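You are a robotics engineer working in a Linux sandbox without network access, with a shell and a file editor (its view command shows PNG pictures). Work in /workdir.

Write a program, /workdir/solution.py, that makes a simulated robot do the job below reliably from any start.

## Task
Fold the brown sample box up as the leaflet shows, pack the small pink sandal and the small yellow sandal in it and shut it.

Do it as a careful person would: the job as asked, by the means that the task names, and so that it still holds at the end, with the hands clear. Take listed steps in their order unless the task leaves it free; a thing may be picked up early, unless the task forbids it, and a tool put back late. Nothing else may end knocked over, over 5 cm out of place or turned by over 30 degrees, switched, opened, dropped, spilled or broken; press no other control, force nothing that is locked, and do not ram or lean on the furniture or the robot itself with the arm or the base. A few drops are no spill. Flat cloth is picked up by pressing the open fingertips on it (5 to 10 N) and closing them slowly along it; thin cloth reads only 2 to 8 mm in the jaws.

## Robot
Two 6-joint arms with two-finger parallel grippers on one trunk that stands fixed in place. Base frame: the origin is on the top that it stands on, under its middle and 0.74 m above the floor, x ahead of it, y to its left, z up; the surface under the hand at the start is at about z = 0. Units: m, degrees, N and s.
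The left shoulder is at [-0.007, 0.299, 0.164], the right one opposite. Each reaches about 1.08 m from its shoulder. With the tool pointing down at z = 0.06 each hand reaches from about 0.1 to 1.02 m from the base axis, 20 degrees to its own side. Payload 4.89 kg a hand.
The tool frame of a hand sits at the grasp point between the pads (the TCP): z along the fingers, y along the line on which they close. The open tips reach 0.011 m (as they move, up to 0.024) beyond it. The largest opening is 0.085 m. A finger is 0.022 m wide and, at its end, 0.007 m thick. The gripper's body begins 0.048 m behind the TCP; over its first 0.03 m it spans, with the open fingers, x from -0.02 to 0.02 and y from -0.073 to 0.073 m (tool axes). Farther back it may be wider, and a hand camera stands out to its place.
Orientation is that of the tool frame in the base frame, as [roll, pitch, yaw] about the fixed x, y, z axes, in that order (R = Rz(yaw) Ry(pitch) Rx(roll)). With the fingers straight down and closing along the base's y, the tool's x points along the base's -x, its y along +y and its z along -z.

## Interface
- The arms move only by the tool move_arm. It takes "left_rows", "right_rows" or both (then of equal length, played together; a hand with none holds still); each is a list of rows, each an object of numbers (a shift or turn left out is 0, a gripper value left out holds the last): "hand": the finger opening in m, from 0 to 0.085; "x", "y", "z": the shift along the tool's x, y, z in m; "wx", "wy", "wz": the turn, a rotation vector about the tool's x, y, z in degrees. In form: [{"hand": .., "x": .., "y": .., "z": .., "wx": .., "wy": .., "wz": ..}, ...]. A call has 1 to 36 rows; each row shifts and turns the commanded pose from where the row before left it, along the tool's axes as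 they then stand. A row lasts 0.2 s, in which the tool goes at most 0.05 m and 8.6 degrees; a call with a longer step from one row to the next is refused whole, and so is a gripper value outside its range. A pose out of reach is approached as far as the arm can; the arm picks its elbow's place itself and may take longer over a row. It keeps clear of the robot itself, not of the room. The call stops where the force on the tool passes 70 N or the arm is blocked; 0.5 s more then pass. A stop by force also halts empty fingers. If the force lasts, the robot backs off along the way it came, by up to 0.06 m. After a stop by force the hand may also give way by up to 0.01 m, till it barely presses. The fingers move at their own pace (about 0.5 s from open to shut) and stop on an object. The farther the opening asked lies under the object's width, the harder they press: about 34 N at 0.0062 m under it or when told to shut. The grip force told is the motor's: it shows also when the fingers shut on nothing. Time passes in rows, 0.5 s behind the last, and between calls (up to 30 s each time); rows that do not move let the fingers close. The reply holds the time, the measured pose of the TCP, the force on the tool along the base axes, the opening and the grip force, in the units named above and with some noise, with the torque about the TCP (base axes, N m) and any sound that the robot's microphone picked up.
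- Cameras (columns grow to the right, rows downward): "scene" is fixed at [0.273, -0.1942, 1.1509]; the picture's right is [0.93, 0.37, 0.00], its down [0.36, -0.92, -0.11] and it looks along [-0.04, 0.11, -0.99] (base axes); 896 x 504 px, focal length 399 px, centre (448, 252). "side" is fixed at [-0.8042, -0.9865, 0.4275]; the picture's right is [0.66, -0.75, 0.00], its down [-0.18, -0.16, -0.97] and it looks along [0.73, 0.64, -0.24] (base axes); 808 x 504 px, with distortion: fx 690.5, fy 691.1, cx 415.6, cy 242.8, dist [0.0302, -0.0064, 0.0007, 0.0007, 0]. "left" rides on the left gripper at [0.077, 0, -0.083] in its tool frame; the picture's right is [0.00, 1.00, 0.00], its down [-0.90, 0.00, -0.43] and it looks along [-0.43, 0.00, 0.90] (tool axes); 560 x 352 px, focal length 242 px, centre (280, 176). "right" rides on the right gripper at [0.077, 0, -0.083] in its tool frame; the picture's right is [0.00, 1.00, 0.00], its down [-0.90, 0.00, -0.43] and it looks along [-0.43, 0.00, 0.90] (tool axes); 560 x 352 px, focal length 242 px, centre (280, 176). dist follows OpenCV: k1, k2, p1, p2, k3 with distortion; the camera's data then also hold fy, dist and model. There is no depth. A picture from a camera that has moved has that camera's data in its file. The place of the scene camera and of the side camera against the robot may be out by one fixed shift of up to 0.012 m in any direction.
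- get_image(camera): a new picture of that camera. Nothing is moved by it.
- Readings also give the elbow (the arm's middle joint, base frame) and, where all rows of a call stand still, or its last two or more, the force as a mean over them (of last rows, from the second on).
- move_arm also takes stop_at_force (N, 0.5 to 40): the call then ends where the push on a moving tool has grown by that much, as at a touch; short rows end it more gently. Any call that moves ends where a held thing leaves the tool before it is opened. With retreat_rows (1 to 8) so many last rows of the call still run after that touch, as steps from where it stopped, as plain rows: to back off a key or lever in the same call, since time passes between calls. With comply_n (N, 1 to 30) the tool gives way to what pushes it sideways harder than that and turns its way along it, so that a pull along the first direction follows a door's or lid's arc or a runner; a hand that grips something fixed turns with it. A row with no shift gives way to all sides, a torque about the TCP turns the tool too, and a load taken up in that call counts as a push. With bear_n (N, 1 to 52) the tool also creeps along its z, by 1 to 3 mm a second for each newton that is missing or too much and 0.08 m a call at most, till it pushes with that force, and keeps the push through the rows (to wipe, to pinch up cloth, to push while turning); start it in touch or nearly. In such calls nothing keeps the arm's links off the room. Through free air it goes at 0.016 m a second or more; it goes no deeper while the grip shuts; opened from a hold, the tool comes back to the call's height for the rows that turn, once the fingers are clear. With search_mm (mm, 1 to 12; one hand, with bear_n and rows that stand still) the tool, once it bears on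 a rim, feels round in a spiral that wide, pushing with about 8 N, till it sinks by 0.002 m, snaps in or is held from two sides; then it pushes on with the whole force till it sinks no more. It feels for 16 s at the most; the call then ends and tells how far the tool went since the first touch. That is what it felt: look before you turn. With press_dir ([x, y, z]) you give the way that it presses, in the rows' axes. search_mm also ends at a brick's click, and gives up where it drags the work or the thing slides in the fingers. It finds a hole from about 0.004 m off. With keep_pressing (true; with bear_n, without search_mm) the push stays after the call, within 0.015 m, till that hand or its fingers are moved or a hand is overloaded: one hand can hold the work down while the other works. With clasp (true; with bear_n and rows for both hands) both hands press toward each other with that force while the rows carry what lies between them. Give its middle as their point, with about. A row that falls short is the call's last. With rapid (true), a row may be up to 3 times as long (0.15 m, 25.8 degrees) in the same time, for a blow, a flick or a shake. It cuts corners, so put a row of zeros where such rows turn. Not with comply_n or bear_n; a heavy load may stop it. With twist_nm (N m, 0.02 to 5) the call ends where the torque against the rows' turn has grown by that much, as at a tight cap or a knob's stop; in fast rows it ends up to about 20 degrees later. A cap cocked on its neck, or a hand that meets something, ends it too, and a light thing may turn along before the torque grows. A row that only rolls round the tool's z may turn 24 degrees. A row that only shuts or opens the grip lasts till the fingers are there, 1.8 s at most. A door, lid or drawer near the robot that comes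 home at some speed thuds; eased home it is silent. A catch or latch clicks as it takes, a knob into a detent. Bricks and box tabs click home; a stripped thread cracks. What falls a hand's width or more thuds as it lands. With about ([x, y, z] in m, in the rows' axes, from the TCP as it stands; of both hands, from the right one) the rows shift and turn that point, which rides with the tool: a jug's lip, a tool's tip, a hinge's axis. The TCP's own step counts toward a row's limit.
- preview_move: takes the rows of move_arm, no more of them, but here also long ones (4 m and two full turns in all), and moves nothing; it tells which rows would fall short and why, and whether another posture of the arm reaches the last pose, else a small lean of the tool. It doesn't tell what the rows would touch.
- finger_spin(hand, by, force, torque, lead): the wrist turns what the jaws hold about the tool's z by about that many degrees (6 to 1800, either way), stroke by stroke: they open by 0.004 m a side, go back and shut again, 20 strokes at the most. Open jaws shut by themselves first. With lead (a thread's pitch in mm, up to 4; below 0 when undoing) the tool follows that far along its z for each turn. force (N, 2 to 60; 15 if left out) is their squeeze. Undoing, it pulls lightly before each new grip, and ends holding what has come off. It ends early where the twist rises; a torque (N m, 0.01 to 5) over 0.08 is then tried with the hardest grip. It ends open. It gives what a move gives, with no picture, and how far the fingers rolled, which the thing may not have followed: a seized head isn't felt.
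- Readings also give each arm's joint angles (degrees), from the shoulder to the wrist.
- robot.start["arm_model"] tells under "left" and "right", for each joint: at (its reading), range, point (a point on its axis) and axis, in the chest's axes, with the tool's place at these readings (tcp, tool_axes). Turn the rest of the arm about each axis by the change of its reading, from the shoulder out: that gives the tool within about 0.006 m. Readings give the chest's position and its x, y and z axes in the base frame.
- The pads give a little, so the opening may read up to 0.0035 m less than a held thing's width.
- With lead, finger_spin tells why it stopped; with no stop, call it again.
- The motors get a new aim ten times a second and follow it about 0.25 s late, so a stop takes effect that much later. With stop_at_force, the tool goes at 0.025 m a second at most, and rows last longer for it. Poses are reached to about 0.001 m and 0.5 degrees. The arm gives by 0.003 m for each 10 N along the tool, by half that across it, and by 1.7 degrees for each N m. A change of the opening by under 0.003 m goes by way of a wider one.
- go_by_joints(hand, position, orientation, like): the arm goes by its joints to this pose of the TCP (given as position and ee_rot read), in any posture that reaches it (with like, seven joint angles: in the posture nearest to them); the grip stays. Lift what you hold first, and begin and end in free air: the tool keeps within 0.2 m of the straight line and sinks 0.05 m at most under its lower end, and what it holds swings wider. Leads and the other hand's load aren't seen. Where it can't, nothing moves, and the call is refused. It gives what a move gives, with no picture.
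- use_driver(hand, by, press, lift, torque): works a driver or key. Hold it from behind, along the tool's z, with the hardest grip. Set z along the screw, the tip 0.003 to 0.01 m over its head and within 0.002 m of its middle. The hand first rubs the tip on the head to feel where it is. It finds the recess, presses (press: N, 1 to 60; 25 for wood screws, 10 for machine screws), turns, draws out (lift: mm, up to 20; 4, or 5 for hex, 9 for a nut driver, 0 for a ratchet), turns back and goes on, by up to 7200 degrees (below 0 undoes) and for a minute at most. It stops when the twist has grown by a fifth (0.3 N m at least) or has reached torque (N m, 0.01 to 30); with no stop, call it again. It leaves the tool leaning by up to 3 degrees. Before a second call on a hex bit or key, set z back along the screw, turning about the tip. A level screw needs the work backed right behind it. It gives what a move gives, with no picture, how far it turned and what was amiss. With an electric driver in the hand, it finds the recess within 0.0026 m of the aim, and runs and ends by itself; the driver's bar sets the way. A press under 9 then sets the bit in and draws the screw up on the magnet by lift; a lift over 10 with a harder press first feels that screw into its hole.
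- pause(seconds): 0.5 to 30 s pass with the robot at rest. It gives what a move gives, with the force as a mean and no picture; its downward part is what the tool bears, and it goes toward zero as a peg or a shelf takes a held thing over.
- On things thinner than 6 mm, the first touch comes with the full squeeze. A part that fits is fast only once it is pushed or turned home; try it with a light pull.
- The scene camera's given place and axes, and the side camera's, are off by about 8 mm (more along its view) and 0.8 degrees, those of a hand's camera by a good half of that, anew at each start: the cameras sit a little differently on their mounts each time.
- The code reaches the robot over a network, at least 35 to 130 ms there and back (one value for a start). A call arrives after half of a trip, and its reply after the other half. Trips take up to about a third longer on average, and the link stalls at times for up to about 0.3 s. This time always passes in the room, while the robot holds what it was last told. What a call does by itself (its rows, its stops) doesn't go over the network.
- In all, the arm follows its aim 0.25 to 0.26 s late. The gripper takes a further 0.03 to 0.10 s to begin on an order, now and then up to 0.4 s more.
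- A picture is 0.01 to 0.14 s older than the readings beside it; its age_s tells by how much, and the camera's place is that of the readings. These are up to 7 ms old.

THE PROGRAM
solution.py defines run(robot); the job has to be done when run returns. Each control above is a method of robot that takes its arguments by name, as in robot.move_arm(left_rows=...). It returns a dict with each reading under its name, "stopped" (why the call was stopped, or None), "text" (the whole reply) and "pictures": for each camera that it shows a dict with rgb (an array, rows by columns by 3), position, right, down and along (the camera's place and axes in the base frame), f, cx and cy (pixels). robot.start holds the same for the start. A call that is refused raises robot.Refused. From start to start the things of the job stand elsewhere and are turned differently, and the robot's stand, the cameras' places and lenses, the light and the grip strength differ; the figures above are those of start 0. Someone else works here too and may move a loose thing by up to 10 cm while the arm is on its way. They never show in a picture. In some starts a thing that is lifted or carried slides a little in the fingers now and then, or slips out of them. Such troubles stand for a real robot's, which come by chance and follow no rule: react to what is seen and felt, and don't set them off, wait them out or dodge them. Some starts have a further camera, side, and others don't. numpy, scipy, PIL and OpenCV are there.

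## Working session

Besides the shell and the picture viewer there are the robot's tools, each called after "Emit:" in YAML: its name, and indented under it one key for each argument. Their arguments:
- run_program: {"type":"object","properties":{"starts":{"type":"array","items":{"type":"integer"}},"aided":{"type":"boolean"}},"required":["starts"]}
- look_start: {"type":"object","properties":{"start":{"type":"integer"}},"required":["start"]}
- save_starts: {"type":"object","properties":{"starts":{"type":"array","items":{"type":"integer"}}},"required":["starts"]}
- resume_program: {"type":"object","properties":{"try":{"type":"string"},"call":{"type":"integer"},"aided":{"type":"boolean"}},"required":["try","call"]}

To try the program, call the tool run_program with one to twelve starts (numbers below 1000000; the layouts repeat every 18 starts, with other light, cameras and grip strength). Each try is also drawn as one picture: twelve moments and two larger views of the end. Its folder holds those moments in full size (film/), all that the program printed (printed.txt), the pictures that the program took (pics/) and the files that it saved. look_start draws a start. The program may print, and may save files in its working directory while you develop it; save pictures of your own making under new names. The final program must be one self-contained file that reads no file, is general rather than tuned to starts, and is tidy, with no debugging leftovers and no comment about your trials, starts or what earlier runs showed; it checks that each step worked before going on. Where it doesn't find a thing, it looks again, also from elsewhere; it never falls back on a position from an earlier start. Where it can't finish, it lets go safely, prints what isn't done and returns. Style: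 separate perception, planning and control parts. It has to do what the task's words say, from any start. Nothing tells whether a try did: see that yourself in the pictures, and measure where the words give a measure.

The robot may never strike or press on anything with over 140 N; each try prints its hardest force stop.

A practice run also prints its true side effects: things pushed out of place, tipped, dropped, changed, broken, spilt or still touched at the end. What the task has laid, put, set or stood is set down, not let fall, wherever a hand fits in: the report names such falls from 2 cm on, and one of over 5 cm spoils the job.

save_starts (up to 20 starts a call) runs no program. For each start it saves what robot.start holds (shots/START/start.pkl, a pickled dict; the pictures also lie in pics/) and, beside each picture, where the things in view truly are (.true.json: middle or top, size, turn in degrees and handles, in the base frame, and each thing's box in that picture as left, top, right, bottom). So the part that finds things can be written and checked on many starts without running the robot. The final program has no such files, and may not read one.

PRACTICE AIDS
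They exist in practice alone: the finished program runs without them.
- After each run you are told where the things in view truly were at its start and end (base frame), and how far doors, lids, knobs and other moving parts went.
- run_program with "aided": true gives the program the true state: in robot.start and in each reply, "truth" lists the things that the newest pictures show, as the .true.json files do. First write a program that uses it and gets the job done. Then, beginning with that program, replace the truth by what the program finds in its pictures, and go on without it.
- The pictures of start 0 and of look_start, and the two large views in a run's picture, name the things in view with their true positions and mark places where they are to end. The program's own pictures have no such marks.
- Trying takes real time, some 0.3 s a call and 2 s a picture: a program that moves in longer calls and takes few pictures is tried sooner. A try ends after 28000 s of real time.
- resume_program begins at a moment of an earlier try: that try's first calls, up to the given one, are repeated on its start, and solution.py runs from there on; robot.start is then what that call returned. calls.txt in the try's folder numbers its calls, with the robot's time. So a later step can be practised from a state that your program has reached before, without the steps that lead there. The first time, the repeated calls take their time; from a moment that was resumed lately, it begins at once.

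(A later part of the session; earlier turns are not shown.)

```bash
cd /workdir; cat src/d_ctrl.py src/e_fold.py
```

```text
# ----------------------------------------------------------------------------------------------
# Control: the arms
# ----------------------------------------------------------------------------------------------

REST = {"left": (vec(0.3, 0.3, 0.3), pointing_down(180), 0.0),
        "right": (vec(-0.235, -0.625, 0.35), pointing_down(35), 0.0)}


class Arms:
    """Moves the hands along tool poses (position, axes, opening) and keeps track of their aims."""

    def __init__(self, robot, room):
        self.robot, self.room, self.reading = robot, room, robot.start
        self.aim = {hand: (*self.pose(hand), min(0.085, max(0.0, self.width(hand)))) for hand in HANDS}
        self.ceiling = 0.075

    def pose(self, hand):
        return (vec(*self.reading[hand + "_position"]),
                Rotation.from_euler("xyz", self.reading[hand + "_ee_rot"], degrees=True).as_matrix())

    def force(self, hand):
        return vec(*self.reading[hand + "_contact_force"])

    def width(self, hand):
        return self.reading[hand + "_gripper_width"]

    def posture(self, hand):
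        return Posture.at(hand, *self.aim[hand])

    @staticmethod
    def between(start, path, step, swing):
        """The path cut into rows."""
        rows = []
        for pose in path:
            twist = Rotation.from_matrix(start[1].T @ pose[1]).as_rotvec()
            count = max(1, math.ceil(np.linalg.norm(pose[0] - start[0]) / step - 1e-9),
                        math.ceil(math.degrees(np.linalg.norm(twist)) / swing - 1e-9))
            rows += [(start[0] + (pose[0] - start[0]) * i / count,
                      start[1] @ Rotation.from_rotvec(twist * i / count).as_matrix(), pose[2])
                     for i in range(1, count + 1)]
            start = pose
        return rows

    def send(self, hand, poses, **options):
        rows, (position, axes, opening) = [], self.aim[hand]
        for pose in poses:
            change = (*(axes.T @ (pose[0] - position)), *Rotation.from_matrix(axes.T @ pose[1]).as_rotvec(degrees=True))
            rows.append(dict(zip(("x", "y", "z", "wx", "wy", "wz"), map(float, change))))
            if abs(pose[2] - opening) > 1e-6:
                rows[-1]["hand"] = float(pose[2])
            position, axes, opening = pose
        self.reading = self.robot.move_arm(**{hand + "_rows": rows}, **options)
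        self.aim[hand] = poses[-1]
        stopped = self.reading["stopped"]
        done = len(poses)
        if stopped:
            row = re.search(r"row (\d+)", stopped)
            done = min(done, int(row.group(1))) if row else done
        slack = 0.006 + 0.0005 * np.linalg.norm(self.force(hand))
        if stopped or np.linalg.norm(self.pose(hand)[0] - poses[-1][0]) > slack:
            self.aim[hand] = (*self.pose(hand), poses[done - 1][2])
            stopped = stopped or "fell short"
        return stopped, done

    def move(self, hand, *path, step=0.04, swing=7.5, settle=0, **options):
        """Follows the path; returns why it ended early, or None. A card's edge that leaves the pads is no stop."""
        rows = self.between(self.aim[hand], path, step, swing)
        rows += [rows[-1]] * settle
        for _ in range(len(rows) // 36 + 12):
            stopped, done = self.send(hand, rows[:36], **options)
            if stopped and "held thing" not in stopped:
                return stopped
            rows = self.between(self.aim[hand], rows[done - 1:], step, swing) if stopped else rows[done:]
            if not rows:
                return None
        return "stopped again and again"

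    def must(self, hand, *path, **options):
        stopped = self.move(hand, *path, **options)
        if stopped:
            raise Failed(f"the {hand} hand was stopped ({stopped})")

    def settle(self, hand, pose):
        """Goes to a pose in free air and takes the place it reads there as its aim."""
        self.must(hand, pose, settle=2)
        self.aim[hand] = (*self.pose(hand), pose[2])

    def grip(self, hand, opening, settle=2):
        self.move(hand, (*self.aim[hand][:2], opening), settle=settle)
        return self.width(hand)

    def plan_travel(self, hand, pose, other):
        start, goal = inverse_kinematics(hand, *self.aim[hand][:2]), inverse_kinematics(hand, *pose[:2])
        if start is None or goal is None:
            return None
        opening = max(pose[2], self.aim[hand][2])
        ends = [Posture(hand, q, opening) for q in (start, goal)]
        lowest = min(self.ceiling, *((end.links[8:, :, 2].min(1) - HAND_RADII).min() for end in ends))

        def margin(q):
            posture = Posture(hand, q, opening)
            height = (posture.links[8:, :, 2].min(1) - HAND_RADII).min()
            return min(self.room.margin(posture), posture.margin_to(other), height - lowest)

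        corners = free_path(start, goal, margin)
        if corners is None:
            return None
        path, last = [], self.aim[hand]
        dense = [(*forward_kinematics(hand, a + (b - a) * share)[:2], pose[2]) for a, b in zip(corners, corners[1:])
                 for share in steps(0, 1, 1 / max(1.0, np.abs(b - a).max()))]
        for here, ahead in zip(dense, dense[1:]):
            if (np.linalg.norm(ahead[0] - last[0]) > 0.047
                    or np.trace(last[1].T @ ahead[1]) < 1 + 2 * cosd(8.2)):
                path.append(here)
                last = here
        return path + [pose]

    def travel(self, hand, pose):
        """Goes through free air to the pose."""
        path = self.plan_travel(hand, pose, self.posture(OTHER[hand]))
        if path is None:
            raise Failed(f"no free path for the {hand} hand")
        self.must(hand, *path, step=0.048, swing=8.3)

    def rest(self, hand):
        if np.linalg.norm(self.aim[hand][0] - REST[hand][0]) > 0.01:
            self.travel(hand, REST[hand])


# ----------------------------------------------------------------------------------------------
# Planning: the folds
# ----------------------------------------------------------------------------------------------

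ENOUGH = 0.016


class Crease:
    """A crease that lies on the table, with the panel that hangs on it."""

    def __init__(self, middle, out, reach):
        self.middle, self.out, self.reach = middle + CARD / 2 * UP, out, reach
        self.along = cross(UP, out)

    def ray(self, angle):
        return cosd(angle) * self.out + sind(angle) * UP

    def point(self, angle, radius, along=0.0):
        return self.middle + along * self.along + radius * self.ray(angle)

    def grasp(self, angle, along, camera, opening, radius=0.05):
        return self.point(angle, radius, along), frame(-self.ray(angle), camera * self.along), opening


def side_crease(box, side):
    return Crease(box.at(side * HALF_U, 0), side * box.u, WALL + 0.0005)


def best_of(options):
    """The option with the highest score; options yields (score, option)."""
    return max(options, key=lambda scored: scored[0], default=(-1.0, None))


def plan_press(room, hand, spots, others):
    """The best way to press the closed fingertips on one of the spots, clear of the other postures."""
    best = (-1.0, None)
    for lean, axes in holding_axes():
        if best[0] >= ENOUGH:
            break
        for spot in spots:
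            pose, cost = tip_pose(spot + (0.011 * abs(axes[2, 0]) + 0.007 * abs(axes[2, 1])) * UP, axes), lean * 1e-4
            if best[0] >= 0.03 - cost:
                continue
            score = min(0.03, path_margin(room, hand, [pose, backed(pose, 0.07)], others, best[0] + cost)) - cost
            if score > best[0]:
                best = (score, pose)
    return best


def stroke_pose(crease, angle, along, yaw, lean, extra=0.0):
    """Closed fingertips on a panel: pushing on its edge while it rises, then on its back."""
    axes = turn(crease.along, lean * np.interp(angle, (70, 130), (0, 1))) @ pointing_down(azimuth(crease.out) + yaw)
    radius = crease.reach - np.interp(angle, (55, 70, 95, 120), (0.0085, 0.006, 0.006, 0.011))
    aside = np.interp(angle, (20, 60, 100, 180), (0.005 - extra, 0.005 - extra / 2, 0.0075 - extra / 2, 0.004 - extra / 2))
    height = np.interp(angle, (0, 15, 60, 100, 180), (-0.0027, -0.0045, -0.0005, 0.0, 0.001))
    return tip_pose(crease.point(angle, radius, along) + aside * crease.out + height * UP, axes)


def stroke_start(crease, along, yaw):
    return tip_pose(crease.point(0, crease.reach + 0.015, along) - 0.0027 * UP, pointing_down(azimuth(crease.out) + yaw))


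def plan_stroke(room, crease, alongs, depths, last):
    """One hand pins the blank while the other pushes on the panel's edge and carries it up and over."""
    best = (-1.0, None)
    for lean in (0, 25) if last > 100 else (0,):
        for hand in HANDS:
            for along in alongs:
                for yaw in (90, -90):
                    start = stroke_start(crease, along, yaw)
                    path = [raised(start, 0.09), start] + [stroke_pose(crease, angle, along, yaw, lean)
                                                           for angle in steps(45, last, 45)]
                    own = min(0.03, path_margin(room, hand, path)) - lean * 2e-4
                    if own <= max(best[0], -0.01) or best[0] >= ENOUGH:
                        continue
                    spots = [crease.point(0, -depth, along) + CARD / 2 * UP for depth in depths]
                    score, hold = plan_press(room, OTHER[hand], spots, [Posture.at(hand, *pose) for pose in path])
                    if min(own, score) > best[0]:
                        best = (min(own, score), (hand, along, yaw, lean, hold))
    return best


def resting(hand):
    return Posture.at(hand, *REST[hand])


def plan_alone(room, paths):
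    """The best hand for the best of the paths, with the other hand at rest."""
    return best_of((min(0.03, path_margin(room, hand, path, [resting(OTHER[hand])])) - cost, (hand, path))
                   for cost, path in paths for hand in HANDS)


def ear_paths(box, side, end):
    """One finger stands on the base in the corner, the other sweeps the ear round toward it."""
    def spot(inward, outward):
        return box.at(side * (HALF_U - inward), end * (EAR_V + outward), CARD)

    anchor = spot(0.018, -0.042)
    tips = [spot(-0.031, 0.026)]
    for angle, radius in ((10, 0.032), (30, 0.035), (50, 0.038), (70, 0.04), (90, 0.042), (105, 0.043), (115, 0.043)):
        tips.append(spot(radius * sind(angle) - 0.007 * cosd(angle), radius * cosd(angle) + 0.007 * sind(angle)))
    for camera in (1, -1):
        path = []
        for tip in tips:
            span = np.linalg.norm(tip - anchor)
            across = unit(unit(tip - anchor) + 0.06 * UP)
            axes = frame(-UP + across * across[2], camera * cross(UP, across))
            path.append(tip_pose(anchor + across * span / 2, axes, min(span - 0.007, 0.085)))
        entry = (path[0][0] + 0.012 * side * box.u, *path[0][1:])
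        yield 0.0, [raised(entry, 0.08), raised(entry, 0.04)] + path


def carry_paths(box, goal, wall_angle, sides=(1, -1)):
    """The box is slid to the goal by a side wall."""
    swing = wrap(goal.angle - box.angle)
    count = max(1, math.ceil(abs(swing) / 7), math.ceil(np.linalg.norm(goal.origin - box.origin) / 0.02))
    stages = [Box(*(box.origin + (goal.origin - box.origin) * share)[:2], box.angle + swing * share)
              for share in np.linspace(0, 1, count + 1)[1:]]
    for side in sides:
        for along in (0.0, 0.04, -0.04):
            for camera in (1, -1):
                start = side_crease(box, side).grasp(wall_angle, along, camera, 0.04)
                yield abs(along) * 0.05, [backed(start, 0.06), start] + [
                    side_crease(stage, side).grasp(wall_angle, along, camera, 0.0) for stage in stages]
```

```bash
cd /workdir; cat src/j_job.py src/z_dev.py exp/fw.py exp/x3.py tools/b.sh tools/l.sh
```

```text
# ----------------------------------------------------------------------------------------------
# Control: the job
# ----------------------------------------------------------------------------------------------

WORK = Box(0.17, -0.205, -14)


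class Job:
    def __init__(self, robot):
        self.robot, self.room = robot, Room()
        self.arms = Arms(robot, self.room)

    def need(self, scored, what):
        if scored[0] < -0.004:
            raise Failed(f"no room to {what}")
        return scored[1]

    def press(self, hand, pose, force):
        arms = self.arms
        arms.travel(hand, backed(pose, 0.08))
        arms.must(hand, raised(pose, 0.004))
        depth = force / 4500
        for _ in range(4):
            arms.must(hand, raised(pose, -depth), step=0.005)
            if arms.force(hand)[2] > force - 4:
                return
            depth += (force - arms.force(hand)[2]) / 2800
        raise Failed("the card isn't felt under the fingertips")

    def stroke(self, crease, alongs, depths, last):
        arms = self.arms
        hand, along, yaw, lean, hold = self.need(plan_stroke(self.room, crease, alongs, depths, last), "fold a panel")
        holder, start = OTHER[hand], stroke_start(crease, along, yaw)
        if hand == "right":
            arms.rest(holder)
            arms.travel(hand, raised(start, 0.09))
            self.press(holder, hold, 38)
        else:
            arms.rest(hand)
            self.press(holder, hold, 38)
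            arms.travel(hand, raised(start, 0.09))
        show(self, holder, self.box, "hold")

        def arc(first, end, size):
            return [stroke_pose(crease, angle, along, yaw, lean, extra) for angle in steps(first, end, size)]

        def push():
            return arms.force(hand) @ crease.out

        for attempt in range(5):
            arms.settle(hand, raised(start, 0.006))
            extra, deeper = 0.001, -0.0003 * attempt
            stopped = arms.move(hand, raised(start, deeper), raised(arc(0, 0, 1)[0], deeper), step=0.007)
            show(self, hand, self.box, "push")
            while not stopped and push() < 19 and arms.force(hand)[2] < 8 and extra < 0.008:
                extra = min(0.008, extra + (22 - push()) / 2000)
                stopped = arms.move(hand, raised(arc(0, 0, 1)[0], deeper))
                show(self, hand, self.box, "more")
            if not stopped and push() > 12:
                stopped = arms.move(hand, *arc(0, 35, 4))
                show(self, hand, self.box, "35")
                if not stopped and push() > 5:
                    break
            arms.move(hand, (vec(*start[0][:2], max(arms.aim[hand][0][2], start[0][2] + 0.006)), *start[1:]))
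        else:
            raise Failed("the fingertips don't catch the panel's edge")
        arms.must(hand, *arc(35, last, 7))
        show(self, hand, self.box, last)
        rest = 0.57 * last - 8
        arms.must(hand, *arc(last, max(rest, 75), 12))
        position, axes, opening = arms.aim[hand]
        clear = tip_pose(crease.point(rest, crease.reach + 0.01, along) + 0.02 * crease.out, axes)
        arms.must(hand, clear, raised(clear, 0.05))
        arms.must(holder, backed(hold, 0.08))
        show(self, hand, self.box, "free")

    def alone(self, paths, what):
        hand, path = self.need(plan_alone(self.room, paths), what)
        self.arms.rest(OTHER[hand])
        self.arms.travel(hand, path[0])
        return hand, path

    def carry(self, goal, wall_angle, sides):
        arms = self.arms
        hand, path = self.alone(carry_paths(self.box, goal, wall_angle, sides), "move the box")
        arms.must(hand, path[1])
        show(self, hand, self.box, "at")
        arms.grip(hand, 0.0)
        show(self, hand, self.box, "shut")
        arms.must(hand, *path[2:], settle=1)
        show(self, hand, goal, "there")
        arms.grip(hand, 0.04)
        arms.must(hand, backed(arms.aim[hand], 0.07))
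        show(self, hand, goal, "free")

    def fold_ear(self, side, end):
        arms = self.arms
        hand, path = self.alone(ear_paths(self.box, side, end), "fold an ear")
        arms.must(hand, path[1], raised(path[2], 0.004))
        show(self, hand, self.box, "above")
        sweep = [raised(pose, -0.005) for pose in path[2:]]
        arms.must(hand, sweep[0], step=0.005)
        show(self, hand, self.box, "planted")
        arms.must(hand, *sweep[1:])
        show(self, hand, self.box, "sweep")
        arms.must(hand, *sweep[-2:2:-1])
        arms.must(hand, raised(arms.aim[hand], 0.095))
        show(self, hand, self.box, "free")

import time, pickle, json
QUIET=False
_AIM=open('aims.txt','w')
np.set_printoptions(suppress=True,linewidth=200)
_LOG=open('log.txt','w')
def log(*a): print(*a,file=_LOG,flush=True)
class Spy:
    """Wraps the robot: counts calls, logs notes, keeps the truth."""
    def __init__(s,robot):
        s.job=None; s.r=robot; s.start=robot.start; s.n=0; s.T={}; s.take(robot.start); s.Refused=robot.Refused; s.t=0
    def mark(s):
        if s.job: print(json.dumps([s.n,{h:[v[0].tolist(),v[1].tolist(),v[2]] for h,v in s.job.arms.aim.items()}]),file=_AIM,flush=True)
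    def take(s,rep):
        if 'truth' in rep: s.T={t['name'].replace('brown sample box','').strip() or 'box':t for t in rep['truth']}
        s.t=rep.get('time',0)
    def __getattr__(s,k):
        def f(**kw):
            s.mark()
            rep=getattr(s.r,k)(**kw)
            if k!='preview_move': s.n+=1
            s.take(rep)
            if k=='move_arm':
                nt=[l[:170] for l in rep['text'].split('\n') if l and not re.match(r'(time|left_|right_|chest|left joints|right joints)',l) and 'stops so far' not in l]
                if nt and not QUIET: log('  NOTE #%d'%s.n,nt,[(rep[h+'_position'],rep[h+'_contact_force'],rep[h+'_moment']) for h in HANDS if h+'_rows' in kw])
            return rep
        return f
def angles(spy):
    sh=lambda k:''.join(w[0] for w in k.split()) if ' ' in k else k
    return ' '.join('%s=%.0f'%(sh(k),v['now']) for k,v in sorted(spy.T.items()) if 'now' in v and abs(v['now'])>0.7)
def true_box(spy):
    T=spy.T; b=T['box']; az=b['yaw']+180; est=[]
    for k,t in T.items():
        if k in('left side','right side','front wall','back wall'):
            a=azimuth(t['axis']); est.append(wrap((a-az)*4)/4)
    B=Box(*b['centre'][:2],az); d=[]
    for k,t in T.items():
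        if k in('lid flap','inner wall','lid') and 'pivot' in t and t['pivot'][2]<0.006:
            l=B.local(t['pivot']); d.append((l[1],l[0]))
    if d:
        d=np.array(d); az-=math.degrees((d[:,0]*d[:,1]).sum()/(d[:,0]**2).sum())
    return Box(*b['centre'][:2],az)
def show(job,hand,B,tag=''):
    a=job.arms; M=np.column_stack([B.u,B.v,UP]); spy=job.robot; x=spy.T.get('box')
    log(tag,'#%d'%spy.n,hand[0],'aim',(B.local(a.aim[hand][0])*1000).round(0),'err',((a.pose(hand)[0]-a.aim[hand][0])@M*1000).round(1),'F',(a.force(hand)@M).round(1),'w',round(a.width(hand)*1000,1),
        'box',x and (B.local(x['centre'])*1000).round(0),x and round(wrap(x['yaw']+180-B.angle)),x and x['tilt'] or '',angles(spy))

def begin(robot):
    spy=Spy(robot); job=spy.job=Job(spy)
    if RESUME:
        spy.n=RESUME[0]
        if RESUME[1]: job.arms.aim={h:(np.array(v[0]),np.array(v[1]),v[2]) for h,v in RESUME[1].items()}
    def see(): job.box=true_box(spy); log('SEE #%d'%spy.n,job.box.origin,round(job.box.angle,1),'t',spy.t,angles(spy)); spy.mark(); return job.box
    return spy,job,job.arms,see
def vz(box,v,z,elev,cam,w=0.0,u=0.0):
    ray=cosd(elev)*box.v+sind(elev)*UP
    return tip_pose(box.at(u,v,z),frame(-ray,cam*box.u),w)
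def jaws(box,lo,up,cam,u=0.0):
    d=vec(*up)-vec(*lo); w=np.linalg.norm(d); elev=math.degrees(math.atan2(-d[0],d[1])); m=(vec(*up)+vec(*lo))/2
    return vz(box,*m,elev,cam,min(w,0.085),u)
def front_paths(box,cam):
    pol=lambda a,r:(HALF_V+r*cosd(a),0.0015+r*sind(a))
    roll=[vz(box,*p,45,cam) for p in [(0.21,0.03),(0.195,0.009),(0.166,0.009),pol(15,0.075),pol(30,0.066),pol(45,0.056),pol(65,0.052),pol(80,0.052),pol(50,0.06),(0.17,0.055),(0.19,0.07)]]
    pts=[((0.215,0.03),(0.16,0.092)),((0.18,0.025),(0.125,0.088)),((0.15,0.028),(0.0915,0.088)),((0.132,0.022),(0.079,0.0755)),((0.12,0.022),(0.075,0.066)),((0.112,0.022),(0.073,0.056)),((0.103,0.022),(0.073,0.044)),((0.099,0.022),(0.076,0.034)),((0.096,0.022),(0.08,0.027))]
    pinch=[jaws(box,lo,up,cam) for lo,up in pts]
    pinch+=[vz(box,0.089,0.022,78,cam,0.006),vz(box,0.0835,0.02,90,cam,0.0)]
    return roll,pinch
def front(job,a,see):
    box=see(); h='left'
    best=(-1,)
    for cam in (-1,):
        roll,pinch=front_paths(box,cam); m=min(path_margin(job.room,h,roll),path_margin(job.room,h,pinch))
        s,hold=plan_press(job.room,'right',[box.at(u,v,CARD) for u in (0,0.04) for v in (-0.03,-0.07)],[Posture.at(h,*p) for p in roll[::3]+pinch[::2]])
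        log(cam,m,s)
        if min(m,s)>best[0]: best=(min(m,s),roll,pinch,hold)
    _,roll,pinch,hold=best
    a.travel(h,backed(roll[0],0.06)); job.press('right',hold,30); show(job,'right',box,'hold')
    for i in range(0,len(roll),3): a.must(h,*roll[i:i+3],step=0.012); show(job,h,box,'roll')
    for p in pinch:
        r=a.move(h,p,step=0.01); show(job,h,box,'pinch'); log(a.reading.get('sound'))
        if r: return
    a.must(h,p,settle=2); show(job,h,box,'pinch')
    a.grip(h,0.04); show(job,h,box,'open'); a.must(h,raised(a.aim[h],0.08)); a.must('right',backed(hold,0.08)); see()
def vz(box,v,z,elev,cam,w=0.0,u=0.0):
    ray=cosd(elev)*box.v+sind(elev)*UP
    return tip_pose(box.at(u,v,z),frame(-ray,cam*box.u),w)
def jaws(box,lo,up,cam,u=0.0):
    d=vec(*up)-vec(*lo); w=np.linalg.norm(d); elev=math.degrees(math.atan2(-d[0],d[1])); m=(vec(*up)+vec(*lo))/2
    return vz(box,*m,elev,cam,min(w,0.085),u)
def front_paths(box,cam):
    pol=lambda a,r:(HALF_V+r*cosd(a),0.0015+r*sind(a))
    roll=[vz(box,*p,45,cam) for p in [(0.21,0.03),(0.195,0.009),(0.166,0.009),pol(15,0.075),pol(30,0.066),pol(45,0.056),pol(65,0.052),pol(80,0.052),pol(50,0.06),(0.17,0.055),(0.19,0.07)]]
    pts=[((0.215,0.03),(0.16,0.092)),((0.18,0.025),(0.125,0.088)),((0.15,0.028),(0.0915,0.088)),((0.132,0.022),(0.079,0.0755)),((0.12,0.022),(0.075,0.066)),((0.112,0.022),(0.073,0.056)),((0.103,0.022),(0.073,0.044)),((0.099,0.022),(0.076,0.034)),((0.096,0.022),(0.08,0.027))]
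    pinch=[jaws(box,lo,up,cam) for lo,up in pts]
    pinch+=[vz(box,0.089,0.022,78,cam,0.006),vz(box,0.0835,0.02,90,cam,0.0)]
    return roll,pinch
def front(job,a,see):
    box=see(); h='left'
    best=(-1,)
    for cam in (-1,):
        roll,pinch=front_paths(box,cam); m=min(path_margin(job.room,h,roll),path_margin(job.room,h,pinch))
        s,hold=plan_press(job.room,'right',[box.at(u,v,CARD) for u in (0,0.04) for v in (-0.03,-0.07)],[Posture.at(h,*p) for p in roll[::3]+pinch[::2]])
        log(cam,m,s)
        if min(m,s)>best[0]: best=(min(m,s),roll,pinch,hold)
    _,roll,pinch,hold=best
    a.travel(h,backed(roll[0],0.06)); job.press('right',hold,30); show(job,'right',box,'hold')
    for i in range(0,len(roll),3): a.must(h,*roll[i:i+3],step=0.012); show(job,h,box,'roll')
    for p in pinch:
        r=a.move(h,p,step=0.01); show(job,h,box,'pinch'); log(a.reading.get('sound'))
        if r: return
    a.must(h,p,settle=2); show(job,h,box,'pinch')
    a.grip(h,0.04); show(job,h,box,'open'); a.must(h,raised(a.aim[h],0.08)); a.must('right',backed(hold,0.08)); see()
def run(robot):
    spy,job,a,see=begin(robot); box=see()
    for h in HANDS: a.must(h,raised(a.aim[h],0.08))
    job.stroke(side_crease(box,-1),(-.07,),(.13,.175),150); box=see()
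    assert spy.T['right side']['now']>60
    job.fold_ear(-1,-1); box=see()
    job.carry(Box(0.175,-0.195,-8),90,(1,-1)); box=see()
    for s,e in ((1,-1),(1,1),(-1,1)): job.fold_ear(s,e); box=see()
    job.stroke(Crease(box.at(0,0.149),box.v,0.058),(0,),(0.17,0.21),95)
    front(job,a,see)
#!/bin/bash
# b.sh exp.py [run call]
cd /workdir; cat src/[a-y]_*.py src/z_dev.py $1 > solution.py
python3 - $2 $3 >> solution.py <<'P'
import sys,json,glob
r=None
if len(sys.argv)>2:
    r=[int(sys.argv[2]),None]
    for f in glob.glob('runs/%s*/**/aims.txt'%sys.argv[1],recursive=True):
        for l in open(f):
            j=json.loads(l)
            if j[0]==r[0]: r=j
print('RESUME=',r)
print('''_run=run
def run(robot):
    import traceback
    try: _run(robot)
    except Exception as e: log('EXC',repr(e)[:300],[f.lineno for f in traceback.extract_tb(e.__traceback__)],traceback.extract_tb(e.__traceback__)[-1].line)''')
P
python3 -m py_compile solution.py; date
#!/bin/bash
cd /workdir; d=$(ls -d runs/* | sort | tail -n ${1:-1} | head -n 1); echo $d; cat $(find $d -name log.txt) | cut -c1-260
```

View /workdir/start0/pics/000_scene.png

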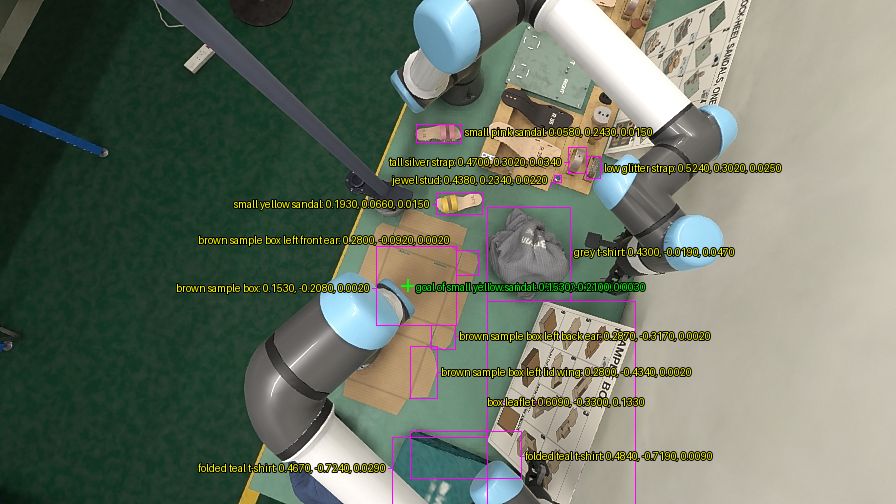

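```bash
cd /workdir; ls runs pics v; cat runs/029*/log.txt | cut -c1-300; python3 -c "
import json;d=json.load(open('shots/4/pics/000_scene.true.json'));print(json.dumps(d)[:5000])"
```

```text
pics:

runs:
002_start0
003_start0
004_start0
005_start2
006_start2
007_start2
008_start2
009_start2
010_start2
011_start2
012_start2
013_start2
014_start2
015_start2
016_start7
017_start4
018_start4
019_start4
020_start4
021_start4
022_start4
023_start4
024_start4
025_start4
026_start4
027_start4
028_start4
029_start4
030_start13
030_start5

v:
a.jpg
b.jpg
sc0.jpg
sc1.jpg
sc2.jpg
SEE #31 [ 0.225 -0.135  0.   ] 11.8 t 0 lbe=-6 lfe=-6 ls=77 rfe=1
hold #39 l aim [35. 69. 15.] err [ 0.4 -1.1 12.4] F [-5.6 11.1 37.9] w 0.0 box [0. 0. 2.] 0  lbe=-6 lfe=-6 ls=77 rfe=1
  NOTE #41 ['stopped in row 4 (right hand): the force on the tool passed its limit at 70 N (the readings are from after the stop); the commanded pose is now the measured one'] [([0.0469, -0.1007, 0.024], [0.2, 1.2, 1.4], [-0.02, 0.0, -0.01])]
push #41 r aim [-167.   70.   24.] err [0. 0. 0.] F [0.4 1.1 1.4] w 0.0 box [0. 0. 2.] 0  lbe=-6 lfe=-6 ls=77 rfe=1
  NOTE #44 ['stopped in row 4 (right hand): the force on the tool passed its limit at 70 N (the readings are from after the stop); the commanded pose is now the measured one'] [([0.0459, -0.1007, 0.024], [-0.1, -0.5, -0.6], [0.02, 0.01, -0.02])]
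push #44 r aim [-168.   70.   24.] err [0. 0. 0.] F [-0.2 -0.5 -0.6] w 0.0 box [0. 0. 2.] 0  lbe=-6 lfe=-6 ls=77 rfe=1
  NOTE #47 ['stopped in row 4 (right hand): the force on the tool passed its limit at 70 N (the readings are from after the stop); the commanded pose is now the measured one'] [([0.0489, -0.1006, 0.0242], [-0.2, 0.5, 0.7], [-0.04, 0.01, 0.0])]
push #47 r aim [-165.   70.   24.] err [0. 0. 0.] F [-0.1  0.5  0.7] w 0.0 box [0. 0. 2.] 0  lbe=-6 lfe=-6 ls=77 rfe=1
  NOTE #50 ['stopped in row 4 (right hand): the force on the tool passed its limit at 70 N (the readings are from after the stop); the commanded pose is now the measured one'] [([0.0463, -0.0997, 0.0238], [-0.3, -1.0, 3.1], [0.0, -0.01, 0.0])]
push #50 r aim [-168.   71.   24.] err [0. 0. 0.] F [-0.5 -0.9  3.1] w 0.0 box [0. 0. 2.] 0  lbe=-6 lfe=-6 ls=77 rfe=1
  NOTE #53 ['stopped in row 5 (right hand): the force on the tool passed its limit at 70 N (the readings are from after the stop); the commanded pose is now the measured one'] [([0.0433, -0.1015, 0.024], [0.0, -1.0, 2.8], [-0.01, -0.02, -0.02])]
push #53 r aim [-171.   70.   24.] err [0. 0. 0.] F [-0.2 -1.   2.8] w 0.0 box [0. 0. 2.] 0  lbe=-6 lfe=-6 ls=77 rfe=1
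EXC Failed("the fingertips don't catch the panel's edge") [789, 778, 649] raise Failed("the fingertips don't catch the panel's edge")
{"time_s": 0.0, "things": [{"name": "brown sample box", "centre": [0.184, -0.26, 0.002], "size": [0.203, 0.173, 0.003], "yaw": 173.0, "tilt": 0, "foot_top_z": [0.0, 0.003], "box": [387, 246, 463, 334]}, {"name": "small pink sandal", "centre": [0.038, 0.195, 0.015], "size": [0.136, 0.053, 0.03], "yaw": 5.0, "tilt": 0, "foot_top_z": [0.0, 0.03], "box": [589, 175, 620, 230]}, {"name": "brown sample box inside", "top": [0.184, -0.262, 0.003], "size": [0.176, 0.136], "yaw": 173.0}, {"name": "small yellow sandal", "centre": [0.106, 0.099, 0.015], "size": [0.136, 0.053, 0.03], "yaw": -174.0, "tilt": 0, "foot_top_z": [0.0, 0.03], "box": [554, 206, 585, 262]}, {"name": "grey t-shirt", "centre": [0.43, -0.019, 0.047], "corners": [[0.31, -0.011, 0.013], [0.485, -0.132, 0.001], [0.541, 0.015, 0.002], [0.35, 0.108, 0.018]], "top_z": 0.145, "box": [497, 323, 584, 429]}, {"name": "folded teal t-shirt", "centre": [0.467, -0.724, 0.029], "size": [0.286, 0.372, 0.02], "yaw": -89.0, "tilt": 0, "foot_top_z": [0.02, 0.039], "box": [159, 355, 298, 504]}, {"name": "folded teal t-shirt", "centre": [0.484, -0.719, 0.009], "size": [0.286, 0.372, 0.02], "yaw": -91.0, "tilt": 0, "foot_top_z": [-0.004, 0.022], "box": [282, 360, 301, 504]}, {"name": "brown sample box left front ear", "centre": [0.327, -0.165, 0.002], "handles": [[0.319, -0.141, 0.002]], "moves": "turns", "axis": [0.99, -0.12, 0.0], "pivot": [0.324, -0.194, 0.002], "now": -0.0, "shut_open": [90.0, 0.0], "box": [462, 332, 489, 356]}, {"name": "box leaflet", "centre": [0.626, -0.286, 0.133], "size": [0.42, 0.193, 0.265], "yaw": -88.0, "tilt": 0, "foot_top_z": [0.0, 0.265], "box": [331, 426, 561, 504]}, {"name":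 "jewel stud", "centre": [0.438, 0.234, 0.022], "size": [0.02, 0.02, 0.016], "yaw": 0.0, "tilt": 0, "foot_top_z": [0.014, 0.03], "box": [657, 361, 667, 369]}, {"name": "brown sample box left lid wing", "centre": [0.274, -0.503, 0.002], "handles": [[0.292, -0.519, 0.002]], "moves": "turns", "axis": [-0.12, -0.99, 0.0], "pivot": [0.252, -0.497, 0.002], "now": 0.0, "shut_open": [90.0, 0.0], "box": [293, 332, 359, 356]}, {"name": "brown sample box inner wall", "centre": [0.206, -0.082, 0.002], "handles": [[0.209, -0.061, 0.002]], "moves": "turns", "axis": [0.99, -0.12, 0.0], "pivot": [0.202, -0.11, 0.002], "now": -0.0, "shut_open": [90.0, 0.0], "box": [488, 246, 517, 329]}, {"name": "brown sample box wall top", "centre": [0.202, -0.113, 0.002], "moves": "turns", "axis": [0.99, -0.12, 0.0], "pivot": [0.202, -0.117, 0.002], "now": -0.0, "shut_open": [90.0, 0.0], "box": [485, 246, 492, 329]}, {"name": "brown sample box left side", "centre": [0.314, -0.276, 0.002], "moves": "turns", "axis": [-0.12, -0.99, 0.0], "pivot": [0.285, -0.273, 0.002], "now": 0.0, "shut_open": [90.0, 0.0], "box": [388, 331, 463, 359]}, {"name": "bent shank", "centre": [0.257, 0.212, 0.035], "size": [0.103, 0.015, 0.034], "yaw": 0.0, "tilt": 0, "foot_top_z": [0.017, 0.052], "box": [628, 261, 639, 277]}, {"name": "brown sample box left back ear", "centre": [0.3, -0.388, 0.002], "handles": [[0.285, -0.409, 0.002]], "moves": "turns", "axis": [-0.99, 0.12, 0.0], "pivot": [0.304, -0.359, 0.002], "now": 0.0, "shut_open": [90.0, 0.0], "box": [362, 335, 389, 359]}]}
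```

```bash
cd /workdir; cat exp/x5.py; for r in 030_start5 025_start4 026_start4 027_start4 028_start4; do echo == $r; head -30 runs/$r/log.txt | cut -c1-250 | sed 's/the force on the tool passed its limit//; s/(the readings are from after the stop); the commanded pose is now the measured one//'; done; tail -12 runs/029_start4/calls.txt | cut -c1-300
```

```text
QUIET=True
def run(robot):
    spy,job,a,see=begin(robot); box=see()
    def trial(h,x,y,yaw,n=5,depth=0.0012):
        R=pointing_down(yaw); q=tip_pose(vec(x,y,0.005),R); a.rest(OTHER[h]); a.travel(h,raised(q,0.08)); out=[]
        for i in range(n):
            a.settle(h,q); lo=raised(q,-0.005-depth)
            r=a.move(h,lo,(lo[0]+0.015*R[:,1],R,0.0),step=0.007)
            out.append('STOP' if r else '%.1f/%.0f'%(a.pose(h)[0][2]*1000,a.force(h)[2]))
            a.move(h,raised(a.aim[h],0.005))
        a.must(h,raised(q,0.08)); log(h,x,y,yaw,depth,out,time.time()%10000)
    if box.origin[1]<-0.21:
        trial('right',0.03,-0.12,-78); trial('right',0.03,-0.12,-78,depth=0.0003); trial('right',0.03,-0.12,-90); trial('right',0.42,-0.33,-78)
    else:
        trial('left',0.03,-0.12,100); trial('left',0.03,-0.12,-78); trial('left',0.42,-0.33,100); trial('right',-0.03,-0.14,-78)
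== 030_start5
SEE #0 [ 0.233 -0.234  0.   ] -12.7 t 0 wt=1
right 0.03 -0.12 -78 0.0012 ['23.6/4', '23.9/1', '24.1/5', 'STOP', '24.1/3'] 8431.49250459671
right 0.03 -0.12 -78 0.0003 ['23.9/4', '24.0/4', '24.2/-1', '23.7/-0', '23.9/3'] 8469.540852546692
right 0.03 -0.12 -90 0.0012 ['25.1/0', '24.0/3', '23.9/4', '24.0/-1', '23.9/1'] 8506.222778081894
right 0.42 -0.33 -78 0.0012 ['23.8/3', '23.8/3', '23.8/6', '24.4/0', '24.0/-0'] 8551.0231590271
== 025_start4
SEE #31 [ 0.225 -0.135  0.   ] 11.8 t 0 lbe=-6 lfe=-6 ls=77 rfe=1
hold #39 l aim [36. 59. 15.] err [ 0.2 -1.2  8.7] F [-2.5  6.5 28. ] w 0.0 box [0. 0. 2.] 0  lbe=-6 lfe=-6 ls=77 rfe=1
down #41 r aim [-175.   70.   25.] err [-0.3  0.  -0.3] F [-0.2  0.1 -0.3] w 0.0 box [0. 0. 2.] 0  lbe=-6 lfe=-6 ls=77 rfe=1
push #42 r aim [-157.   70.   25.] err [-4.2 -0.3 -0.8] F [-15.1  -0.5   2. ] w 0.0 box [ 3. -2.  2.] 0  lbe=-6 lfe=-6 ls=77 rfe=1
40 #43 r aim [-145.   70.   57.] err [-4.4 -0.3 -0. ] F [-15.1  -0.7   5.7] w 0.0 box [ 4. -2.  2.] 0  lbe=-6 lfe=-6 ls=77 rfe=1 rs=35
100 #44 r aim [-105.   70.   76.] err [-1.3  0.4 -0.3] F [-3.7 -0.5  2. ] w 0.0 box [ 4. -2.  2.] 0  lbe=-6 lfe=-6 ls=77 rfe=1 rs=93
144 #45 r aim [-80.  70.  52.] err [-1.5 -0.1  0.8] F [-2.3 -0.8  4.5] w 0.0 box [ 4. -2.  2.] 0  lbe=-6 lfe=-6 ls=77 rbe=-1 rfe=-1 rs=135
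free #48 r aim [-141.   70.  142.] err [-1.4  0.5 -0.2] F [-0.3  0.2  0.1] w 0.0 box [ 4. -3.  2.] 0  lbe=-6 lfe=-6 ls=77 rbe=-1 rfe=-1 rs=68
SEE #48 [ 0.229 -0.137  0.   ] 11.9 t 104.4 lbe=-6 lfe=-6 ls=77 rbe=-1 rfe=-1 rs=68
above #51 l aim [-107.  -74.   24.] err [ 0.5 -0.2  0.1] F [-0.6 -0.5  0.7] w 77.2 box [1. 1. 2.] 0  lbe=-6 ls=77 rbe=2 rfe=-1 rs=68
planted #52 l aim [-107.  -74.   12.] err [ 0.6 -0.2  5.5] F [ 0.1  3.7 15.6] w 79.4 box [2. 1. 2.] 1  lbe=-6 ls=77 rbe=3 rfe=-1 rs=70
sweep #53 l aim [-73. -55.  20.] err [ 0.2 -4.1  5.5] F [-0.6 -5.2 10.9] w 30.3 box [ 3. 16.  2.] 4  lbe=-6 ls=77 rbe=104 rfe=-1 rs=70
  NOTE #55 ['stopped in row 3 (left hand): the held thing left the tool; the commanded pose is now the measured one'] [([0.1649, -0.2269, 0.0386], [-0.2, -0.9, 0.7], [0.05, 0.02, -0.01])]
free #56 l aim [-82. -74. 101.] err [ 0.4  0.7 -2.3] F [ 0.   0.5 -0.8] w 61.7 box [ 1. 24.  2.] 1  lbe=-6 ls=76 rbe=51 rfe=-1 rs=64
SEE #56 [ 0.225 -0.113  0.   ] 12.9 t 130.9 lbe=-6 ls=76 rbe=51 rfe=-1 rs=64
above #58 l aim [107. -74.  24.] err [ 1.1  0.7 -1.1] F [0.8 0.6 3.9] w 78.9 box [-29.  -5.   2.] -2  lbe=4 lfe=-1 ls=20 rbe=51 rs=64
planted #59 l aim [107. -74.  12.] err [0.7 0.2 0.7] F [0.5 2.8 9.4] w 79.8 box [-28.  -3.   2.] -4 1 lbe=4 lfe=-1 ls=8 rbe=51 rs=64
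  NOTE #60 ['stopped in row 7 (left hand): the held thing left the tool; the commanded pose is now the measured one'] [([0.3282, -0.1674, 0.0174], [-0.4, -0.5, 1.6], [0.0, 0.04, -0.02])]
sweep #61 l aim [ 73. -55.  20.] err [ 0.9 -1.8  4.9] F [-0.1 -1.1  8.8] w 36.4 box [-59.  39.   4.] -15 1 lbe=1 llw=1 ls=1 rbe=51 rs=77
free #63 l aim [ 82. -74. 101.] err [-1.4  0.7  0.4] F [ 0.6 -0.6  0.4] w 62.4 box [-53.  38.   2.] -14  lfe=-2 llw=1 ls=24 rbe=51 rs=73
SEE #63 [ 0.165 -0.088  0.   ] -1.4 t 148.3 lfe=-2 llw=1 ls=24 rbe=51 rs=73
== 026_start4
SEE #31 [ 0.225 -0.135  0.   ] 11.8 t 0 lbe=-6 lfe=-6 ls=77 rfe=1
== 027_start4
SEE #31 [ 0.225 -0.135  0.   ] 11.8 t 0 lbe=-6 lfe=-6 ls=77 rfe=1
hold #39 l aim [36. 59. 14.] err [ 1.1 -1.   9.5] F [-2.5  7.2 32. ] w 0.0 box [0. 0. 2.] 0  lbe=-6 lfe=-6 ls=77 rfe=1
down #41 r aim [-175.   70.   25.] err [0.6 0.2 0.3] F [-0.2 -0.6  0.5] w 0.0 box [0. 0. 2.] 0  lbe=-6 lfe=-6 ls=77 rfe=1
push #42 r aim [-157.   70.   25.] err [-1. -0.  2.] F [-4.2 -0.6  9.3] w 0.0 box [0. 0. 2.] 0  lbe=-6 lfe=-6 ls=77 rfe=1
40 #43 r aim [-145.   70.   57.] err [ 0.6 -0.1 -0.5] F [-0.7  0.  -0.4] w 0.0 box [-0. -1.  2.] 0  lbe=-6 lfe=-6 ls=77 rfe=1
100 #44 r aim [-105.   70.   76.] err [-0.1 -0.2 -0.3] F [-0.2 -0.5 -0.6] w 0.0 box [-0. -1.  2.] 0  lbe=-6 lfe=-6 ls=77 rfe=1
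153 #45 r aim [-76.  70.  46.] err [-0.1 -0.3 -0.1] F [0.  0.1 0. ] w 0.0 box [-0. -1.  2.] 0  lbe=-6 lfe=-6 ls=77 rfe=1
free #48 r aim [-136.   70.  143.] err [-0.2 -0.3  0.2] F [-0.6 -0.2  0.5] w 0.0 box [ 2. -2.  2.] 0  lbe=-6 lfe=-6 ls=77 rfe=1
SEE #48 [ 0.227 -0.137  0.   ] 11.7 t 103.8 lbe=-6 lfe=-6 ls=77 rfe=1
above #51 l aim [-107.  -75.   26.] err [ 0.2 -0.4 -0.1] F [-0.3 -0.4  0.5] w 77.2 box [0. 0. 2.] 0  lbe=-6 ls=77 rfe=1
planted #52 l aim [-107.  -75.    9.] err [ 0.5 -1.1  3. ] F [1.9 3.  8.6] w 79.2 box [-6. -8.  2.] 0  lbe=-6 ls=77 rfe=1
half #53 l aim [-78. -78.  12.] err [-0.5 -2.3  3.7] F [ 0.7 -0.4  7.1] w 70.9 box [6. 2. 2.] 8  lbe=-6 ls=76 rfe=1
sweep #54 l aim [-73. -54.  16.] err [ 1.  -5.6  7.8] F [ 1.  -7.3 16.7] w 31.6 box [ 7. 28.  2.] 11  lbe=-6 ls=76 rfe=1
  NOTE #56 ['stopped in row 3 (left hand): the held thing left the tool; the commanded pose is now the measured one'] [([0.1654, -0.23, 0.0375], [-0.2, 0.8, -0.3], [-0.03, 0.0, 0.0])]
free #57 l aim [-78. -78. 107.] err [ 0.4  1.4 -1.8] F [ 0.3 -0.1  0.4] w 68.1 box [ 7. 18.  2.] 7  lbe=-6 ls=76 rfe=1
SEE #57 [ 0.23  -0.118  0.   ] 18.7 t 131.8 lbe=-6 ls=76 rfe=1
above #60 r aim [107. -75.  26.] err [ 1.3 -2.8 -3.3] F [0.1 0.5 0.8] w 78.0 box [0. 0. 2.] 0  lbe=-6 lfe=-6 ls=76
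planted #61 r aim [107. -75.   9.] err [ 0.6 -2.3  2.3] F [-0.6  2.  14.5] w 80.6 box [ 4. -4.  2.] -1  lfe=-6 ls=84
half #62 r aim [ 78. -78.  12.] err [ 1.9 -3.6  2.6] F [ 3.5 -1.1 12.8] w 70.8 box [27. 23.  2.] -24  lbe=51 lfe=-5 ls=92
sweep #63 r aim [ 73. -54.  16.] err [ 1.1 -5.1  7.8] F [ -1.8 -10.7  30.3] w 30.0 box [39. 46.  2.] -32  lbe=105 lfe=-4 ls=80
  NOTE #65 ['stopped in row 3 (right hand): the held thing left the tool; the commanded pose is now the measured one'] [([0.3291, -0.1697, 0.0331], [0.5, -0.9, -0.1], [0.02, 0.0, 0.0])]
free #66 r aim [ 78. -78. 107.] err [-1.6 -0.5 -0.3] F [ 0.3 -0.4  0.3] w 68.1 box [37. 43.  2.] -30  lbe=52 lfe=-4 ls=78
SEE #66 [ 0.251 -0.066  0.   ] -10.8 t 155.5 lbe=52 lfe=-4 ls=78
above #68 r aim [-107.   75.   26.] err [-0.4 -0.6 -1.6] F [-0.  -1.  -0.5] w 77.1 box [0. 0. 2.] 0  lbe=52 lfe=-4 ls=78 rfe=1
planted #69 r aim [-107.   75.    9.] err [ 0.7 -0.4  2.6] F [ 1.4 -3.7 10.4] w 80.5 box [-3.  7.  2.] 0  lbe=52 lfe=-4 ls=78
half #70 r aim [-78.  78.  12.] err [-1.6  0.7  2.3] F [-2.7  1.9  9.5] w 71.2 box [4. 2. 2.] -4  lbe=51 lfe=-4 ls=78
sweep #71 r aim [-73.  54.  16.] err [-0.3  4.   7.8] F [-1.5  8.7 21.1] w 31.6 box [  6. -15.   2.] -5  lbe=51 lfe=-2 ls=78
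  NOTE #73 ['stopped in row 3 (right hand): the held thing left the tool; the commanded pose is now the measured one'] [([0.1887, 0.025, 0.0344], [0.1, -0.7, 0.5], [0.06, -0.04, 0.02])]
free #74 r aim [-78.  78. 107.] err [ 0.3 -0.8 -1.3] F [ 0.6  0.1 -0.5] w 68.3 box [  3. -11.   2.] -3  lbe=51 lfe=-3 ls=78
SEE #74 [ 0.252 -0.077  0.   ] -13.8 t 173.7 lbe=51 lfe=-3 ls=78
== 028_start4
SEE #31 [ 0.225 -0.135  0.   ] 11.8 t 0 lbe=-6 lfe=-6 ls=77 rfe=1
hold #39 l aim [35. 69. 19.] err [ 0.3 -0.9  8.6] F [-3.9  8.1 26.4] w 0.0 box [0. 0. 2.] 0  lbe=-6 lfe=-6 ls=77 rfe=1
push #41 r aim [-156.   70.   32.] err [-3.1 -0.5 -1.7] F [-14.2  -1.2  -0.8] w 0.0 box [ 4. -2.  2.] 0  lbe=-6 lfe=-6 ls=77 rfe=1 rs=6
70 #42 r aim [-125.   70.   74.] err [ 1.1  0.3 -0.1] F [ 0.2  0.6 -0.5] w 0.0 box [ 4. -2.  2.] 0  lbe=-6 lfe=-6 ls=77 rfe=1
153 #43 r aim [-76.  70.  46.] err [0.8 0.8 0.2] F [ 0.2 -0.  -0.4] w 0.0 box [ 4. -2.  2.] 0  lbe=-6 lfe=-6 ls=77 rfe=1
free #46 r aim [-136.   70.  143.] err [ 0.1  0.4 -0.4] F [ 0.9 -0.2 -0.1] w 0.0 box [ 4. -2.  2.] 0  lbe=-6 lfe=-6 ls=77 rfe=1
SEE #46 [ 0.229 -0.136  0.   ] 11.8 t 101.4 lbe=-6 lfe=-6 ls=77 rfe=1
above #49 l aim [-107.  -74.   24.] err [-0.3  0.1  0.3] F [ 0.6 -0.6 -0.2] w 77.5 box [0. 0. 2.] 0  lbe=-6 ls=77 rfe=1
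planted #50 l aim [-107.  -74.   15.] err [-0.2  0.4  3.3] F [0.4 1.9 7.5] w 78.3 box [0. 0. 2.] 0  lbe=-6 ls=77 rfe=1
sweep #51 l aim [-72. -55.  23.] err [ 0.2 -1.   2.6] F [-1.2 -2.2  4.6] w 31.9 box [0. 7. 2.] 2  lbe=-6 lfe=-6 ls=77 rfe=1
free #53 l aim [-80. -76. 113.] err [-0.9  0.4 -0.5] F [-0.6  0.3 -0.2] w 65.6 box [1. 8. 2.] 1  lbe=-6 lfe=-6 ls=77 rfe=1
SEE #53 [ 0.228 -0.128  0.   ] 13.2 t 123.1 lbe=-6 lfe=-6 ls=77 rfe=1
above #56 r aim [107. -74.  24.] err [ 0.8 -0.7  0.1] F [ 0.3 -0.2  0.5] w 76.9 box [0. 0. 2.] 0  lbe=-6 lfe=-6 ls=77
planted #57 r aim [107. -74.  15.] err [ 0.8 -0.4  3. ] F [-2.6 -0.   8.8] w 78.3 box [0. 0. 2.] 0  lbe=-4 lfe=-6 ls=77
  NOTE #58 ['stopped in row 3 (right hand): the held thing left the tool; the commanded pose is now the measured one'] [([0.3452, -0.1765, 0.0222], [0.7, -1.1, 1.6], [-0.04, -0.01, 0.06])]
sweep #59 r aim [ 72. -55.  23.] err [-0.3 -1.   2.8] F [-0.3 -4.4  8.6] w 30.8 box [-1.  8.  2.] -3  lbe=113 lfe=-6 ls=73
  NOTE #61 ['stopped in row 3 (right hand): the held thing left the tool; the commanded pose is now the measured one'] [([0.3226, -0.1838, 0.0504], [0.0, -0.1, -0.1], [0.01, 0.04, -0.05])]
free #62 r aim [ 80. -76. 113.] err [-1.1 -0.5  0. ] F [0.2 1.  0.1] w 64.8 box [ 6. 15.  2.] 0  lbe=54 lfe=-6 ls=72
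SEE #62 [ 0.23  -0.112  0.   ] 12.4 t 145.4 lbe=54 lfe=-6 ls=72
EXC Failed('no room to fold an ear') [781, 772, 674, 654, 598] raise Failed(f"no room to {what}")
43 92.8 s move_arm
44 94.1 s move_arm
45 94.8 s move_arm
46 96.0 s move_arm
47 97.4 s move_arm
48 98.3 s move_arm
49 99.5 s move_arm
50 100.7 s move_arm
51 101.5 s move_arm
52 102.7 s move_arm
53 104.1 s move_arm
54 104.8 s move_arm
```

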